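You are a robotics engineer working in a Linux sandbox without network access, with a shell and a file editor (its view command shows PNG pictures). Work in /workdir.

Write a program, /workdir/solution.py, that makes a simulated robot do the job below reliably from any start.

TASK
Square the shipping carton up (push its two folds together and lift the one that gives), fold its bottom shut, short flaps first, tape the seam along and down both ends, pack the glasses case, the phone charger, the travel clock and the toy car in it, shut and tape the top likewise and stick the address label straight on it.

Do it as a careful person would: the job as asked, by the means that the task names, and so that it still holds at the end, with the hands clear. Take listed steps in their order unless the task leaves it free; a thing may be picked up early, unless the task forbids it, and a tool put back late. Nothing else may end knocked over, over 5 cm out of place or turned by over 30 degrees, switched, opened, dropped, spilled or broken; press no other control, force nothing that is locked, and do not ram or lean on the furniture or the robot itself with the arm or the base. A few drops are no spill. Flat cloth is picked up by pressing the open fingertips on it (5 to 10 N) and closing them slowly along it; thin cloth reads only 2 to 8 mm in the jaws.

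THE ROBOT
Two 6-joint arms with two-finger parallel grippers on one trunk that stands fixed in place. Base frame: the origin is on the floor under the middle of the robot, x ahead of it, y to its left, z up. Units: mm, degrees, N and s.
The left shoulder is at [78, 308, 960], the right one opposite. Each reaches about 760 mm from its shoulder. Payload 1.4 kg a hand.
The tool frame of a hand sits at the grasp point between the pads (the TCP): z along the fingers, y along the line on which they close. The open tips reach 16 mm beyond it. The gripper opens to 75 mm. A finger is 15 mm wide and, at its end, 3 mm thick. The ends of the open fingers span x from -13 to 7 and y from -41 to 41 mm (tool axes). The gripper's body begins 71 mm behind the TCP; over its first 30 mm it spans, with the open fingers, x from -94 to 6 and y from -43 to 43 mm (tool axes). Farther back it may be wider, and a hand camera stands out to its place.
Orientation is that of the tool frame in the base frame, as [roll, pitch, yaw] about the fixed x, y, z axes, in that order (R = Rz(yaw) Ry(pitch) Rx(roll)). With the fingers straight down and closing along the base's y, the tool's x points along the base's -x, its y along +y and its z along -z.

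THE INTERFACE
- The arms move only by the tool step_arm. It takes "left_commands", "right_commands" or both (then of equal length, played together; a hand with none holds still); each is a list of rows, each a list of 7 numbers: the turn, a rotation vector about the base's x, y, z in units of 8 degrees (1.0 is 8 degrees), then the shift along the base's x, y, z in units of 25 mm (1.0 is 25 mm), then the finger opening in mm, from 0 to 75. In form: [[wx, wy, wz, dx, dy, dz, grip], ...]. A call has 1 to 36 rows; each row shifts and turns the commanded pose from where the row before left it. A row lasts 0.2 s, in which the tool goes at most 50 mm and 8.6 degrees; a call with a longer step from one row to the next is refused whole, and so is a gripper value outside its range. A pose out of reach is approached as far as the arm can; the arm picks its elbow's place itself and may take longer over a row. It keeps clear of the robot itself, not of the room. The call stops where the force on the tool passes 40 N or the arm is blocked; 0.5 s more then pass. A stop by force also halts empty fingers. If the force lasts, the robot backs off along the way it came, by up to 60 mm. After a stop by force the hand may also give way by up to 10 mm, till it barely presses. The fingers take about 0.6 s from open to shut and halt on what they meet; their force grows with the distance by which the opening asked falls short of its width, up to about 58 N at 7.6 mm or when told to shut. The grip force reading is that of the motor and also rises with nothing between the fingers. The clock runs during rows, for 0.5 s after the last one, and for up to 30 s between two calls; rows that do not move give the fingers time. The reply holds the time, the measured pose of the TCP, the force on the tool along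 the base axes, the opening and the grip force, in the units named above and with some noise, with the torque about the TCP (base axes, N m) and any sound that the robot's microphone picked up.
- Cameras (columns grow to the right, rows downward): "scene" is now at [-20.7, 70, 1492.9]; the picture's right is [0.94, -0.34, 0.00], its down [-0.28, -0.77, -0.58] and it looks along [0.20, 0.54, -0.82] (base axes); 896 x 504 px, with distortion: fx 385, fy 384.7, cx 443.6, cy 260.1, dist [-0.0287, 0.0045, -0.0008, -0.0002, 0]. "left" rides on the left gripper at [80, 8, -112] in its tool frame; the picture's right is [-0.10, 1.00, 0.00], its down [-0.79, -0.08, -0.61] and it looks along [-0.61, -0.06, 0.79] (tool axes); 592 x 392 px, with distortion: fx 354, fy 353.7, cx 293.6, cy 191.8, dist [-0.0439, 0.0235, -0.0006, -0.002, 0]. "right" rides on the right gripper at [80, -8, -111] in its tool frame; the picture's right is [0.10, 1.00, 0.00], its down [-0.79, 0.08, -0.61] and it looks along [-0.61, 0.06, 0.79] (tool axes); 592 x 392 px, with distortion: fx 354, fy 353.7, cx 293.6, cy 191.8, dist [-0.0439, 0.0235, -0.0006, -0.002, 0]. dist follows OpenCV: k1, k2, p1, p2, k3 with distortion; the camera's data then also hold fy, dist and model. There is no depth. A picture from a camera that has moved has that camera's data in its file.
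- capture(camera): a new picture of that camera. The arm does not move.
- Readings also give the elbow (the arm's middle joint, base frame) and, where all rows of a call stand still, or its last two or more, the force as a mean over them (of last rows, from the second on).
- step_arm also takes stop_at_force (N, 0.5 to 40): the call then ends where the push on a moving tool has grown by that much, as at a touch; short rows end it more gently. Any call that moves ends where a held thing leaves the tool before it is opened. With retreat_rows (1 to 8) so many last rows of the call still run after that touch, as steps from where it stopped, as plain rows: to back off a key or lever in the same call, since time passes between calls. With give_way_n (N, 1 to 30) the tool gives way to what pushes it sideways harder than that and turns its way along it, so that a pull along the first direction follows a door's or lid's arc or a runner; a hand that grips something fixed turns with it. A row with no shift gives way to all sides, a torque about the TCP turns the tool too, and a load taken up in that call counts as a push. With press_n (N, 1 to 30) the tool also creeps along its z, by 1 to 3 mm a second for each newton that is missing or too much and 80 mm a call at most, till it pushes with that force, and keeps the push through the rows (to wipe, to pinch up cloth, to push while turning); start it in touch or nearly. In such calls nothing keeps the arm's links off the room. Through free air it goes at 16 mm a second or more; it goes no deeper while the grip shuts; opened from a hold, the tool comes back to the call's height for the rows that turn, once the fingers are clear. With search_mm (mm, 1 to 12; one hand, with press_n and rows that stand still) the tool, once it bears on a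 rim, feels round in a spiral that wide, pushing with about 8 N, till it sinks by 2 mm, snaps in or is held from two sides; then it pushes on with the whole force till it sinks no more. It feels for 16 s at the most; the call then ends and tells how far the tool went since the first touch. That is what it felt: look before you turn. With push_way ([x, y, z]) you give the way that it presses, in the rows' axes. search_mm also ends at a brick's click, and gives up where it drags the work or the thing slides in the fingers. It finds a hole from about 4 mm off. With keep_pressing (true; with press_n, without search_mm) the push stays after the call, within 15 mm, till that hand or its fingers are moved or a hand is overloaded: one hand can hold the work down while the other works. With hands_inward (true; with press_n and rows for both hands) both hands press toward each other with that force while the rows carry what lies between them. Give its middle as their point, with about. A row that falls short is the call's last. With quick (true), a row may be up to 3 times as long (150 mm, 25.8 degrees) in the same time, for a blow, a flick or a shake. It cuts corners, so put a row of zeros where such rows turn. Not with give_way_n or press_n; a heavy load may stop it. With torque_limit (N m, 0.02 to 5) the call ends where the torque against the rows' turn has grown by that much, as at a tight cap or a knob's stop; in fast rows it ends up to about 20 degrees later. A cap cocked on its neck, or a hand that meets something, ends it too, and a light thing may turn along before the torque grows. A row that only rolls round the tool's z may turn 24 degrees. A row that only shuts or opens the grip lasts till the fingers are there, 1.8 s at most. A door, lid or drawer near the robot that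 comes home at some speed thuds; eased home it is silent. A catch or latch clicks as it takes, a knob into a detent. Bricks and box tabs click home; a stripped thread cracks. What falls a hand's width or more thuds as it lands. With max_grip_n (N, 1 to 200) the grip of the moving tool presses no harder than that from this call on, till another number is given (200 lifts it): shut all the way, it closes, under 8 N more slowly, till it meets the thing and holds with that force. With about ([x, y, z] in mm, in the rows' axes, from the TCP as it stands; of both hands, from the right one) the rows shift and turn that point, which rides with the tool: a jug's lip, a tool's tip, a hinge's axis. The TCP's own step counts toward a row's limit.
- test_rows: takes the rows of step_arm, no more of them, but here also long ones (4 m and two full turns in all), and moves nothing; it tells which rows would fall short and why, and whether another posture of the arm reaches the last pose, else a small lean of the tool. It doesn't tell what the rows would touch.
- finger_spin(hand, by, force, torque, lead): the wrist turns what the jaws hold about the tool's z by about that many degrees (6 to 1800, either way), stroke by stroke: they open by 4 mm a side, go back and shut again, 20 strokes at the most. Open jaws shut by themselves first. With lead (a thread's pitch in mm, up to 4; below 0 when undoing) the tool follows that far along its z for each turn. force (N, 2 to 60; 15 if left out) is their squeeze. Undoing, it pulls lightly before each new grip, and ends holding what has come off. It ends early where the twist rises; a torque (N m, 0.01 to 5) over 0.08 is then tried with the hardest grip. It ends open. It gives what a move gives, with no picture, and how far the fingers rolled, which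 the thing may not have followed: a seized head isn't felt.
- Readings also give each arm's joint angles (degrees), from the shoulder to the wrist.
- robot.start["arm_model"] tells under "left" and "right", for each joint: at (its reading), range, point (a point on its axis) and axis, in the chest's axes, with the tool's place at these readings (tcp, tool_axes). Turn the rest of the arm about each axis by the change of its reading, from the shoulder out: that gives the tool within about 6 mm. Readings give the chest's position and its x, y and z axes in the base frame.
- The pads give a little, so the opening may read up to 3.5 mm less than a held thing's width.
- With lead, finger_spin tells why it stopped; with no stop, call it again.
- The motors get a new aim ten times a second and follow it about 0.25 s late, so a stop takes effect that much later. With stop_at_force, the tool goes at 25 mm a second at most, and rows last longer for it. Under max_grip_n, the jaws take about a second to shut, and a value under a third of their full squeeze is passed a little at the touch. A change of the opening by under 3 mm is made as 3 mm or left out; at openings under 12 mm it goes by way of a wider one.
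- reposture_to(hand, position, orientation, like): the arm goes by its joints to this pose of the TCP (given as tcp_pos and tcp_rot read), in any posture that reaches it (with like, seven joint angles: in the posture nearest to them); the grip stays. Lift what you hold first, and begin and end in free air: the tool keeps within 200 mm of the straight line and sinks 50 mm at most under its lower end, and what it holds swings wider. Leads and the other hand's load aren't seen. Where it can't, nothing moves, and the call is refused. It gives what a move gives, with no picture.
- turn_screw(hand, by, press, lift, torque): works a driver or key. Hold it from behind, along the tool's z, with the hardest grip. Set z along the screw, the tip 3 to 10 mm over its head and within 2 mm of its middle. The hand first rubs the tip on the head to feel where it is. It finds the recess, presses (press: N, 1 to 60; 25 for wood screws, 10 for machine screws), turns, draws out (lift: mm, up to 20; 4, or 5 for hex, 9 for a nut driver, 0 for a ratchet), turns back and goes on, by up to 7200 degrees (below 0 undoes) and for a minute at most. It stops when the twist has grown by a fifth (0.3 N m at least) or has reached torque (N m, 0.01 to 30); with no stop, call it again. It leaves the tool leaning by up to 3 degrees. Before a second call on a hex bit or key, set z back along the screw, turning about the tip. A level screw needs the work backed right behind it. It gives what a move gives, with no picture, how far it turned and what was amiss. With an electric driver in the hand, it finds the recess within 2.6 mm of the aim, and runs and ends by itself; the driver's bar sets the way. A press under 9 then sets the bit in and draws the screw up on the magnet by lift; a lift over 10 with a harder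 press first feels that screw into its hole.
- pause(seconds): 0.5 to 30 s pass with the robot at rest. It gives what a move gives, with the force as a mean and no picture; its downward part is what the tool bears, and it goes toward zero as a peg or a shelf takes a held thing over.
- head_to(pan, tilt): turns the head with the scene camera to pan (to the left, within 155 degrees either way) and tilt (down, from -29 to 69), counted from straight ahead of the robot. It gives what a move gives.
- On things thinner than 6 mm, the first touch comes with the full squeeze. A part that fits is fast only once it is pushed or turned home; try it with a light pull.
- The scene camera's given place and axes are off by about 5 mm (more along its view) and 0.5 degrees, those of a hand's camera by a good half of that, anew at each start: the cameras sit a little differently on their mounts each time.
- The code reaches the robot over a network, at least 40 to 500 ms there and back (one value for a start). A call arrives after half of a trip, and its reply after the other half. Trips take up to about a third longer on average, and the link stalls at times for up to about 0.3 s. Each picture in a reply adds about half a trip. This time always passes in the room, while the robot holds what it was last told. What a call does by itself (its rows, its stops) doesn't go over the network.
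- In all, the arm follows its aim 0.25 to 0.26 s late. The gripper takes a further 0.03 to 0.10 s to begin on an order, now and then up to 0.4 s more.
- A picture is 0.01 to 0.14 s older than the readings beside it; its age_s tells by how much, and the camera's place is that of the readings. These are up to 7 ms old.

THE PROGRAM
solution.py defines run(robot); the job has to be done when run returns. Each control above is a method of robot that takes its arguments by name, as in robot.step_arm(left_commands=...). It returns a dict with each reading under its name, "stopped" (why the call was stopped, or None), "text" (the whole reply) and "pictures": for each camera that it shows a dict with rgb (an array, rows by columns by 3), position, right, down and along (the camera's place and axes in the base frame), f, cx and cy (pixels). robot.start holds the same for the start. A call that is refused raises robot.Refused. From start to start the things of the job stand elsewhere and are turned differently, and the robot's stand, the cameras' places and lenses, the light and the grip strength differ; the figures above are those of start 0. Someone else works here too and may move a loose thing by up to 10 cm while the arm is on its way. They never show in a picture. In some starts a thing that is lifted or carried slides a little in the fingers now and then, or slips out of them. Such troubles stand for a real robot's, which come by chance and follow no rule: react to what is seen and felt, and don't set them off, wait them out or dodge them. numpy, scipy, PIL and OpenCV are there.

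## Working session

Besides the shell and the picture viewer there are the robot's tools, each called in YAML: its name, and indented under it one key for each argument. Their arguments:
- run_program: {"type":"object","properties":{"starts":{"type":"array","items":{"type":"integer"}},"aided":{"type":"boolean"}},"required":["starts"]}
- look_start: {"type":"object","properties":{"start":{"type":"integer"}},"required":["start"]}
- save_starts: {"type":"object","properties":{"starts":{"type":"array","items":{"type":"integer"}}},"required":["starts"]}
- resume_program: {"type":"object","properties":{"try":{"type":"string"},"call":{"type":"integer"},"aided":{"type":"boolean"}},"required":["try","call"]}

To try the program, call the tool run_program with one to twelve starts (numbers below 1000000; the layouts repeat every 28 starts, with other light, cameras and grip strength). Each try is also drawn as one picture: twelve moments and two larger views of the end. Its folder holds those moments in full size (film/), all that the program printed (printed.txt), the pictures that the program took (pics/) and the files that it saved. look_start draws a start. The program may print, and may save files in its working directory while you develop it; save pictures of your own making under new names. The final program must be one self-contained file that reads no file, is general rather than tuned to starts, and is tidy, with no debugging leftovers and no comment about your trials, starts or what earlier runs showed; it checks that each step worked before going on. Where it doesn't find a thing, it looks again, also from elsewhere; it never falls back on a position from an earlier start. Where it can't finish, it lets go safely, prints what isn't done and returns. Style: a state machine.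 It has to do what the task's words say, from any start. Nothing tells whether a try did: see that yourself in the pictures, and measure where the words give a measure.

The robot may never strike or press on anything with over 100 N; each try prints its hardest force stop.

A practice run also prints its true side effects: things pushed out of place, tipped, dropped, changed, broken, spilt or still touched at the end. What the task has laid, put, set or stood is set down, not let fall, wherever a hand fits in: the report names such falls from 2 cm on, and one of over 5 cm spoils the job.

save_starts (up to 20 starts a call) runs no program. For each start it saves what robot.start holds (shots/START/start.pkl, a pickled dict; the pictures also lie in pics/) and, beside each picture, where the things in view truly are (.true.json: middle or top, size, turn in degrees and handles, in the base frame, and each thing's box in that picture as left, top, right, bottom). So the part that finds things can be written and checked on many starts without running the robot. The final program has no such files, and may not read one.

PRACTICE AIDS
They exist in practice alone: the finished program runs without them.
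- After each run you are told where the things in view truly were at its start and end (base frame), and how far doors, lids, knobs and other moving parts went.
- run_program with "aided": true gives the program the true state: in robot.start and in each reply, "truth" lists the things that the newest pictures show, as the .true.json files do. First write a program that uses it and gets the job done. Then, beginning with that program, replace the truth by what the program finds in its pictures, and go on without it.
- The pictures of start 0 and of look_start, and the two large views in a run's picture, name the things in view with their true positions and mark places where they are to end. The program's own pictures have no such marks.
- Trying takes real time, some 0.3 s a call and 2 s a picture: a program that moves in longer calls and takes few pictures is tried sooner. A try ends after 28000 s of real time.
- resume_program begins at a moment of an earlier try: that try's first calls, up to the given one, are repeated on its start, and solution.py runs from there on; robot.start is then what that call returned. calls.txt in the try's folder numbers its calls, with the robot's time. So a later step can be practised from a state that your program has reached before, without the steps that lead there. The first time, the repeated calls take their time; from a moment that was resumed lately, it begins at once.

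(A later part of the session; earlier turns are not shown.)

```bash
cd /workdir && wc -l src/*.py && ls runs | tail -15
```

```text
   187 src/a_maths.py
   446 src/b_arms.py
    83 src/c_plan.py
   273 src/d_sight.py
   285 src/e_things.py
   369 src/f_moves.py
   489 src/g_job.py
     3 src/z_run.py
  2135 total
layout15.pkl
layout16.pkl
layout17.pkl
layout18.pkl
layout19.pkl
layout20.pkl
layout21.pkl
layout22.pkl
layout23.pkl
layout24.pkl
layout25.pkl
layout27.pkl
probes.pkl
probes2.pkl
probes3.pkl
```

```bash
cd /workdir && cat src/g_job.py src/z_run.py
```

```text
# ---------------------------------------------------------------- the job

PATIENCE = 5                                     # setbacks in a row, after which the job is given up


class Job:
    """The state machine. Each state looks, acts, checks what came of it and returns the next state."""

    def __init__(self, robot):
        self.robot = robot
        self.body = Body(robot)
        self.eyes = Eyes(robot, self.body)
        self.things = {}                         # what is on the table, by name
        self.intended = None                     # the carton as the step under way is to leave it
        self.gun_rest = None                     # where the tape gun belongs
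        self.strips = 0                          # of tape; a seam takes two
        self.packed = []
        self.labelled = self.smoothed = False
        self.setbacks = self.in_a_row = 0

    def run(self):
        state = self.next_state()
        while state and self.in_a_row < PATIENCE and self.setbacks < 5 * PATIENCE:
            state = self.go_through(state)
        if state:
            self.give_up()

    def go_through(self, state):
        try:
            state()
        except (Setback, self.robot.Refused) as setback:
            print(f'{state.__name__}: {setback}')
            self.in_a_row, self.setbacks = self.in_a_row + 1, self.setbacks + 1
            return self.recover
        if state != self.recover:
            self.in_a_row = 0
        return self.next_state()

    @property
    def least_room(self):
        """What the hands make do with; less when a step has failed before."""
        return max(0, SCANT - 3 * self.in_a_row)

    def next_state(self):
        """The first step that is not done yet."""
        if not self.things:
            return self.look_round
        carton = self.things['carton']
        due = ((self.calibrate, not self.eyes.calibrated),
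               (self.square_up, carton.lying and carton.corner < 45),
               (self.tip_over, carton.lying or (self.strips == 2 and not any(carton.lower))),
               (self.pack, self.strips == 2 and len(self.packed) < len(GOODS)),
               (self.fold_short_flaps, min(carton.upper[::2]) < 50),
               (self.fold_long_flaps, min(carton.upper[1::2]) < 33),
               (self.tape, self.strips < 4),
               (self.stick_label, not self.labelled),
               (self.smooth_label, not self.smoothed))
        return next((state for state, is_due in due if is_due), None)

    def not_done(self):
        carton = self.things.get('carton')
        steps = (('squaring the carton up', not carton or carton.corner < 45),
                 ('shutting and taping its bottom', self.strips < 2),
                 *((f'packing the {name}', name not in self.packed) for name in GOODS),
                 ('shutting and taping its top', self.strips < 4),
                 ('sticking the label on', not self.smoothed))
        return [step for step, is_open in steps if is_open]

    def obstacles(self, *spared):
        return sum((thing.bulk for name, thing in self.things.items() if name not in spared), TRUNK)

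    def room(self, ways, *spared):
        return least(plan(self.body, self.obstacles('carton', *spared), ways))

    def plan(self, ways, *spared):
        chosen = plan(self.body, self.obstacles('carton', *spared), ways)
        if least(chosen) < self.least_room:
            raise Setback('the hands have no room')
        return chosen

    def gaps_round(self, carton, places):
        """At each place (x, y, yaw), how far the carton keeps from other things and its middle part from the edge."""
        table, obstacles = self.things['table'], self.obstacles('carton')
        outline = np.unique((replace(carton, centre=NONE, yaw=0).blocks.balls(45) / 5).round() * 5, axis=0)
        for place in places:
            balls = carried(outline, on_table(place), rot(Z, place[2]))
            yield min(obstacles.gaps(balls).min(), inside_edge(table, 0.55 * on_table(place) + 0.45 * balls[:, :3]))

    def best_spot(self, carton, steps, *spared):
        """Where the carton leaves the hands most room for the first of some steps, and if possible for the rest."""
        obstacles, rng = self.obstacles('carton', *spared), np.random.default_rng(self.setbacks)

        def merit(spot, gap=AMPLE):
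            merits = (least(plan(self.body, obstacles, ways_at(spot), 3), 'merit') for ways_at in steps)
            first = min(next(merits), gap + 6, 20)
            later = [np.clip(one, -12, 16) for one in merits] if first > 0 else [-12] * len(steps[1:])
            return first + 0.3 * sum(later)

        def rated(places, count):
            free = ((gap, place) for gap, place in zip(self.gaps_round(carton, places), places) if gap > SCANT)
            return [(merit(carton.at(place), gap) - norm((place - carton.place) / (60, 60, 25)) - 3, place)
                    for gap, place in itertools.islice(free, count)]

        spots = rated(rng.uniform((340, -200, -140), (600, 280, 10), (3000, 3)), 45) + [(merit(carton), carton.place)]
        for spread in (40, 25, 15, 8):
            spots = sorted(spots, key=lambda spot: -spot[0])[:spread // 8]
            centres = rng.choice([place for _, place in spots], 200)
            spots += rated(rng.normal(centres, (spread, spread, spread / 3)), 14)
        return carton.at(max(spots, key=lambda spot: spot[0])[1])

    def approach(self, **aims):
        for hand, aim in aims.items():
            self.body.arms[hand].grip = aim.grip
        self.body.travel(self.obstacles(), **aims)
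        self.body.settle(*aims, tolerance=2)

    def make_sure_of(self, name, camera='scene'):
        if has_moved(self.eyes.view(camera), self.things[name]):
            raise Setback(f'the {name} has been moved')

    def put_back(self, hand):
        """Set what a hand holds down where it belongs."""
        arm = self.body.arms[hand]
        above, grasp = arm.load.way_back
        self.approach(**{hand: above.by(grip=0)})
        self.body.go(step=6, **{hand: grasp.by(grip=0)})
        self.things[arm.load.thing.name] = arm.load.thing
        arm.let_go()
        self.body.go(step=10, **{hand: [grasp.by(grip=0)] * 3 + [grasp, above]})

    def begin(self, ways):
        """Plan a step and bring the hands to its beginning; tell the rest of their paths."""
        paths = {hand: choice.aims for hand, choice in self.plan(ways).items()}
        self.approach(**{hand: path[0] for hand, path in paths.items()})
        return {hand: path[1:] for hand, path in paths.items()}

    def perform(self, ways, intended, lead=None):
        """Do something to the carton, and see what has become of it."""
        paths = self.begin(ways)
        self.make_sure_of('carton')
        self.intended = intended
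        (lead or partial(self.body.go, step=8, turn=4))(**paths)
        return self.find_carton()

    def find_carton(self):
        """Look at the carton: where it is meant to be and where it was, ever more widely, at last from a hand."""
        guesses = [guess for guess in (self.intended, self.things['carton']) if guess]
        obstacles = self.obstacles('carton') + guesses[0].blocks
        for camera in ('scene', 'left'):
            lookouts = self.viewpoints(camera, guesses[0].frame[0], (400, 500), 45)[:1] if camera in HANDS else ()
            self.body.travel(obstacles, **self.parked() | {camera: self.body.left.posture(q) for q in lookouts})
            view, fits = self.eyes.view(camera), []
            for radius, turn, enough in ((36, 12, 0.7), (110, 42, 0.55), (200, 90, 0.5)):
                fits += [match_carton(view, guess, radius, turn) for guess in guesses]
                carton, share = max(fits, key=lambda fit: evidence(view, cardboard(view), fit[0].blocks))
                if share > enough:
                    self.things['carton'], self.intended = carton, None
                    return carton
        raise Setback('the carton is not to be seen')

    def parked(self, *hands):
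        return {hand: self.body.arms[hand].posture(PARKED) for hand in hands or HANDS}

    def look_closely(self, name, hand):
        """Look at a thing from just above it; if it is not there, look round it, and then from farther off."""
        for _ in range(4):
            thing = self.things[name]
            self.begin(peering(hand, thing.blocks.centre[0], self.things['carton']))
            view = self.eyes.view(hand)
            score, self.things[name] = search(view, thing, [thing.centre], 21, thing.yaw + np.arange(-30, 31, 6), 3)
            if score > 0.45 and not has_moved(view, self.things[name]):
                return view
            score, self.things[name] = search(view, thing, [thing.centre], 110, range(0, 360, 10), 5)
            if score < 0.5:
                self.park()
                self.things[name] = search(self.eyes.view(), thing, [thing.centre], 130, range(0, 360, 8), 4)[1]
        raise Setback(f'the {name} is not to be seen')

    def shift_carton(self, goal):
        """Take the carton to a goal, or by one hold to a place from which that is easier."""
        carton, rng = self.things['carton'], np.random.default_rng(self.setbacks)

        def is_free(begin, end):
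            gaps = list(self.gaps_round(carton, np.linspace(begin, end, 9)))
            return min(gaps) >= min(gaps[0] - 2, SCANT)

        def way_left(place):
            return norm((goal.place - place) * (1, 1, 3)) + 300 * (not is_free(place, goal.place))

        shares = rng.uniform(0, 1, (150, 1))
        places = goal.place + shares * (carton.place - goal.place + rng.normal(0, (60, 60, 10), (150, 3)))
        places = [place for place in (goal.place, *places)
                  if abs(place[2] - carton.yaw) <= 100 and is_free(carton.place, place)]
        for means, place in itertools.product((means_of_moving, towing), sorted(places, key=way_left)[::3]):
            stop = (carton if means is towing else goal).at(place)
            ways = means(carton, stop)
            if ways and self.room(ways) >= self.least_room:
                return self.perform(ways, stop)
        raise Setback('the hands cannot shift the carton')

    def make_room(self, steps, *spared):
        """Shift the carton, if need be, to where the hands have room for the next steps; tell where it is then."""
        def room(spot):
            return self.room(steps[0](spot), *spared)

        carton = self.things['carton']
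        if room(carton) < ENOUGH:
            goal = self.best_spot(carton, steps, *spared)
            wanted = np.clip(room(goal) - 3, SCANT, ENOUGH - 1)
            for _ in range(5):
                if room(carton) >= wanted or norm((goal.place - carton.place) * (1, 1, 2)) < 3:
                    break
                carton = self.shift_carton(goal)
        return carton

    def park(self, *hands):
        self.body.travel(self.obstacles(), **self.parked(*hands))

    def viewpoints(self, hand, target, distances, tilt):
        """Free postures in which a hand's camera looks at a point."""
        arm, rng, postures = self.body.arms[hand], np.random.default_rng(0), []
        for _ in range(500):
            R = rot(heading(rng.uniform(0, 360)), rng.uniform(0, tilt)) @ axes(-Z, heading(rng.uniform(0, 360)))
            R = R @ axes(CLEAR_SIGHT, X).T
            postures.append(arm.joints(Aim(target, R, CAMERA_AT + CLEAR_SIGHT * rng.uniform(*distances))))
        postures = np.array(postures)
        free = self.body.clearance(self.obstacles(), **{hand: postures}).min(axis=1) > 40
        return postures[free & (joint_room(postures) > 8)]

    def look_round(self):
        """Find all things; turn the head to either side for those that do not show clearly."""
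        pan, found = self.robot.start['head pan, tilt'][0], {}
        self.park()
        for aside, tilt in ((0, 52), (-25, 45), (25, 45), (0, 64)):
            self.robot.head_to(pan=pan + aside, tilt=tilt)
            for name, match in survey(self.eyes.view()).items():
                if name not in found or found[name][0] < min(match[0], CONVINCING[name]):
                    found[name] = match
            if all(score >= CONVINCING[name] for name, (score, _) in found.items()):
                break
        self.robot.head_to(pan=pan, tilt=52)
        if found['carton'][0] < CONVINCING['carton']:
            raise Setback('the flat carton is not to be seen')
        self.things = {name: thing for name, (_, thing) in found.items()}

    def find_label(self, carton):
        """The label on the carton's top."""
        view = self.eyes.view()
        score, label = scan(view, whiteness(view), label_on(carton, 0, 0), 80, carton.yaw + np.arange(45, 136, 2), 3)
        return label if score > 0.4 else None

    def calibrate(self):
        carton, shots = self.things['carton'], [('scene', self.eyes.raw('scene'))]
        for hand in HANDS:
            postures, chosen = self.viewpoints(hand, carton.centre, (250, 370), 45), []
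            for _ in range(10):
                unlike = [norm((postures - q) * (1, 1, 1, 1, 1.5, 0.6)) for q in chosen or [postures.mean(axis=0)]]
                chosen.append(postures[np.min(unlike, axis=0).argmax()])
            for q in sorted(chosen, key=lambda q: q[5]):
                self.body.travel(self.obstacles(), **{hand: self.body.arms[hand].posture(q)})
                shots.append((hand, self.eyes.raw(hand)))
            self.park(hand)
        self.make_sure_of('carton')
        self.things['carton'] = self.eyes.calibrate(shots, carton)
        view = self.eyes.view()
        for name in self.things.keys() - {'carton'}:
            thing = self.things[name]
            self.things[name] = search(view, thing, [thing.centre], 30, thing.yaw + vec(-2, 0, 2), 3)[1]
        self.gun_rest = self.things['gun']

    def square_up(self):
        ways_at = partial(squaring, table=self.things['table'], obstacles=self.obstacles('carton'))
        carton, body = self.make_room([ways_at, lambda spot: tipping(spot.opened(75))]), self.body
        (aside, lean, twist), stance = (choice.numbers for choice in self.plan(ways_at(carton)).values())
        u, v, _ = carton.R.T

        def hold_down(first_depth, depth, *attitude):
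            body.reach(left=pin(carton, first_depth, aside, *attitude).by(left_level), step=8, tolerance=0.9)
            body.reach(left=pin(carton, depth, aside, *attitude).by(left_level), step=5, tolerance=0.9)
            body.go(left=body.left.aim.by(-Z * 3, push=PIN + v * 2))

        def swing(corners, force):
            body.go(step=7, right=[on_fold(carton, corner, force, *stance).by(right_level) for corner in corners])

        before, beside = pin(carton, -14, aside), on_fold(carton, 0, 0, *stance).by(u * 16)
        self.approach(left=before.by(Z * 25), right=beside.by(Z * 25))
        self.make_sure_of('carton')
        levels = body.feel(-Z, left=before.by(-Z * BOARD), right=beside.by(-Z * 2))
        left_level, right_level = levels['left'] + Z * 3.3, levels['right'] + Z
        body.reach(right=beside.by(right_level))
        if carton.corner < 5:
            hold_down(-14, 5)
            swing((0, 5, 15, 22), 4)
            swing((12, 5, 0), 1)
            body.go(right=beside.by(right_level))
            body.go(left=body.left.aim.by(Z * 5 - v * 5, push=NONE))
        hold_down(0, lean / 4 + 2, lean, twist)
        self.intended = carton.opened(78)
        swing((0, 5, 15, 35), 4)
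        swing(range(45, 151, 15), 2.5)
        body.go(step=6, right=[on_fold(carton, corner, 0, *stance).by(u * (150 - corner) * 0.4)
                               for corner in range(150, 70, -15)])
        body.go(step=8, left=[body.left.aim.by(Z * 8, push=NONE), pin(carton, -10, aside, lean, twist).by(Z * 30)])
        if self.find_carton().corner < 45:
            raise Setback('the carton has fallen flat again')

    def tip_over(self):
        carton = self.make_room([tipping, lambda spot: (folding_short if spot.lying else tipping)(spot.tipped())])
        if self.perform(tipping(carton), replace(carton, corner=90).tipped()).lying == carton.lying:
            raise Setback('the carton has not turned over')

    def fold_short_flaps(self):
        carton = self.things['carton']
        if abs(carton.corner - 90) > 3:
            carton = self.shift_carton(self.best_spot(replace(carton, corner=90), [folding_short]))
        carton = self.make_room([folding_short, lambda spot: folding_long(with_flaps(spot, short=89)), taping])
        if abs(carton.corner - 90) > 3:
            raise Setback('the carton is out of square')
        carton = self.perform(folding_short(carton), with_flaps(replace(carton, corner=90), short=89), self.body.insist)
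        if min(carton.upper[::2]) < 50:
            raise Setback('a short flap still stands up')

    def fold_long_flaps(self):
        carton = self.make_room([folding_long, taping])
        carton = self.perform(folding_long(carton), with_flaps(carton, long=46), self.body.insist)
        if min(carton.upper[1::2]) < 33:
            raise Setback('a long flap still stands up')

    def take_gun(self):
        """Pick the tape gun up; tell how its handle sits in the jaws."""
        body = self.body
        self.look_closely('gun', 'left')
        above, grasp = self.plan(fetching(self.things['gun']), 'gun')['left'].aims
        way_back = self.plan(fetching(self.gun_rest), 'gun')['left'].aims
        self.approach(left=above)
        self.make_sure_of('gun')
        body.reach(left=grasp, step=12)
        body.set_grip(left=0)
        if not 15 < body.left.width < 30:
            raise Setback('the hand has missed the tape gun')
        seat = handle_end(self.eyes.view('left'))
        if not 2 < seat < 11:
            raise Setback('the tape gun sits badly in the hand')
        del self.things['gun']
        body.left.take_up(replace(GUN, thing=self.gun_rest, way_back=way_back))
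        body.go(left=above.by(grip=0), step=8)
        return seat

    def tape(self):
        carton, body = self.make_room([taping]), self.body
        seat = self.take_gun()
        self.make_sure_of('carton')
        self.begin(taping(carton))
        droop = handle_end(self.eyes.view('left')) - seat
        if not -3 < droop < 8:
            raise Setback('the tape gun has slid in the fingers')
        gun, holder = (choice.aims for choice in self.plan(taping(carton, droop)).values())
        self.intended = with_flaps(carton, short=90, long=90)
        body.go(right=holder[1:5], step=6)
        body.reach(left=gun[5], step=8)
        body.go(left=gun[6:], right=holder[6:], step=6, turn=3)
        self.park('right')
        self.put_back('left')
        carton = self.find_carton()
        if min(carton.upper[1::2]) < 78:
            raise Setback('the tape does not hold the flaps')
        carton, view = with_flaps(carton, short=90, long=90), self.eyes.view()
        self.things['carton'] = carton
        on_top = tape_shows(view, on_seam(carton, np.arange(-95, 96 * (self.strips % 2), 10)[:, None], 0), carton.R[:, 1])
        on_end = tape_shows(view, on_seam(carton, -LENGTH / 2 - BOARD, np.arange(-35, -14, 5)[:, None]), carton.R[:, 1])
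        if not on_top.all() or on_end.mean() < 0.5:
            raise Setback('the tape has not stuck all the way')
        self.strips += 1
        if self.strips % 2:
            self.things['carton'] = carton.end_for_end()

    def pack(self):
        body = self.body
        waiting = [name for name in GOODS if name not in self.packed]
        name = waiting[0]

        def ways_at(spot, k=0):
            others = sum((self.things[other].bulk for other in waiting[k + 1:]), self.things['tray'].bulk)
            return packing(spot, self.things[waiting[k]], others, self.packed + waiting[:k])

        def check_hold():
            if abs(body.right.width - GOODS[name].width) > 9:
                raise Setback(f'the {name} is not in the hand')

        view = self.look_closely(name, 'right')
        if name == 'charger':
            self.things[name] = max((self.things[name].moved(NONE, turn) for turn in (0, 180)), key=partial(prong_lines, view))
        carton = self.make_room([partial(ways_at, k=k) for k in range(len(waiting))], 'tray', *waiting)
        hover, pick, place, within, above = self.plan(ways_at(carton), 'tray', *waiting)['right'].aims
        self.approach(right=hover)
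        self.make_sure_of(name, 'right')
        body.reach(right=pick, step=12)
        body.set_grip(GENTLE, right=0)
        check_hold()
        good = self.things.pop(name)
        body.right.take_up(Load(0.7, place.at, pick.holding(good.bulk), good, (hover, pick)))
        body.go(right=pick.by(Z * 25, grip=0), step=10)
        self.approach(right=above.by(grip=0))
        self.make_sure_of('carton')
        body.go(right=within.by(grip=0), step=10)
        for shift in (0, 8, -8):
            down = place.by(carton.R[:, 0] * shift, grip=0)
            body.reach(right=down.by(Z * 42), step=10, tolerance=3)
            body.go(right=down.by(push=Z * -1.5), step=6, rest=2)
            check_hold()
            if body.right.lack() < 11:
                break
        else:
            raise Setback('the hand does not get down into the carton')
        body.right.let_go()
        self.packed.append(name)
        body.set_grip(right=body.right.width + 11)
        body.go(right=[within.by(grip=None), above.by(grip=None)], step=14)
        self.find_carton()

    def stick_label(self):
        body, label = self.body, self.things['label']
        if dot(self.things['feeder'].centre - label.centre, label.R[:, 1]) < 0:
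            self.things['label'] = label = label.moved(NONE, 180)
        carton = self.make_room([partial(labelling, label=label)], 'label')
        self.look_closely('label', 'right')
        label = replace(self.things['label'], yaw=label.yaw + wrap(self.things['label'].yaw - label.yaw, 180))
        chosen = self.plan(labelling(carton, label), 'label')
        (before, hold, lifted, above, laid, away), (waiting, *_, press) = chosen['right'].aims, chosen['left'].aims
        self.approach(right=before)
        body.reach(right=hold, step=8)
        body.set_grip(right=0)
        body.right.take_up(Load(balls=hold.holding(label.blocks)))
        body.go(right=lifted, step=4)
        self.approach(right=above)
        body.reach(right=above.by(Z * -25), step=6, tolerance=2)
        body.go(right=laid, step=6)
        if not self.find_label(carton):
            body.right.let_go()
            raise Setback('the label is not in the hand')
        self.approach(left=waiting)
        body.go(left=[press.by(Z * 6, push=NONE), press], step=8)
        body.right.let_go()
        self.labelled = True
        body.go(right=[laid.by(grip=away.grip), away], step=4)
        body.go(left=waiting)

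    def smooth_label(self):
        label = self.find_label(self.find_carton())
        if not label:
            raise Setback('the label is not on the carton')
        carton = self.perform(smoothing(label), None)
        label = self.find_label(carton)
        if not label or abs(wrap(label.yaw - carton.yaw, 90)) > 8:
            raise Setback('the label does not lie straight on the carton')
        self.smoothed = True

    def note_fall(self, thing):
        carton = self.things['carton']
        if thing.name in GOODS and (abs((thing.centre - carton.centre) @ carton.R) < (LENGTH / 2, WIDTH / 2, 1)).all():
            print(f'The {thing.name} has slipped into the carton.')
            self.packed.append(thing.name)
        else:
            self.things[thing.name] = thing

    def recover(self):
        """Get the hands free and clear, and see how things stand."""
        for hand, arm in self.body.arms.items():
            if arm.load.weight and arm.width < 8:
                self.note_fall(arm.load.thing.moved((arm.here().tcp - arm.load.way_back[1].tcp) * (1, 1, 0)))
                arm.let_go()
            if not arm.load.thing and arm.width > arm.grip + 1:
                self.body.move(**{hand: arm.here().by(grip=min(75, arm.width + 25))})
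        self.body.back_off(self.obstacles())
        for hand, arm in self.body.arms.items():
            if arm.load.thing:
                self.park(OTHER[hand])
                self.put_back(hand)
        if self.things:
            self.find_carton()

    def give_up(self):
        with suppress(Setback, self.robot.Refused):
            self.recover()
        for hand, arm in self.body.arms.items():
            if arm.load.thing:
                self.body.set_down(hand)
        self.body.back_off(self.obstacles())
        print('Not done:', ', '.join(self.not_done()))
def run(robot):
    job = Job(robot)
    job.run()
```

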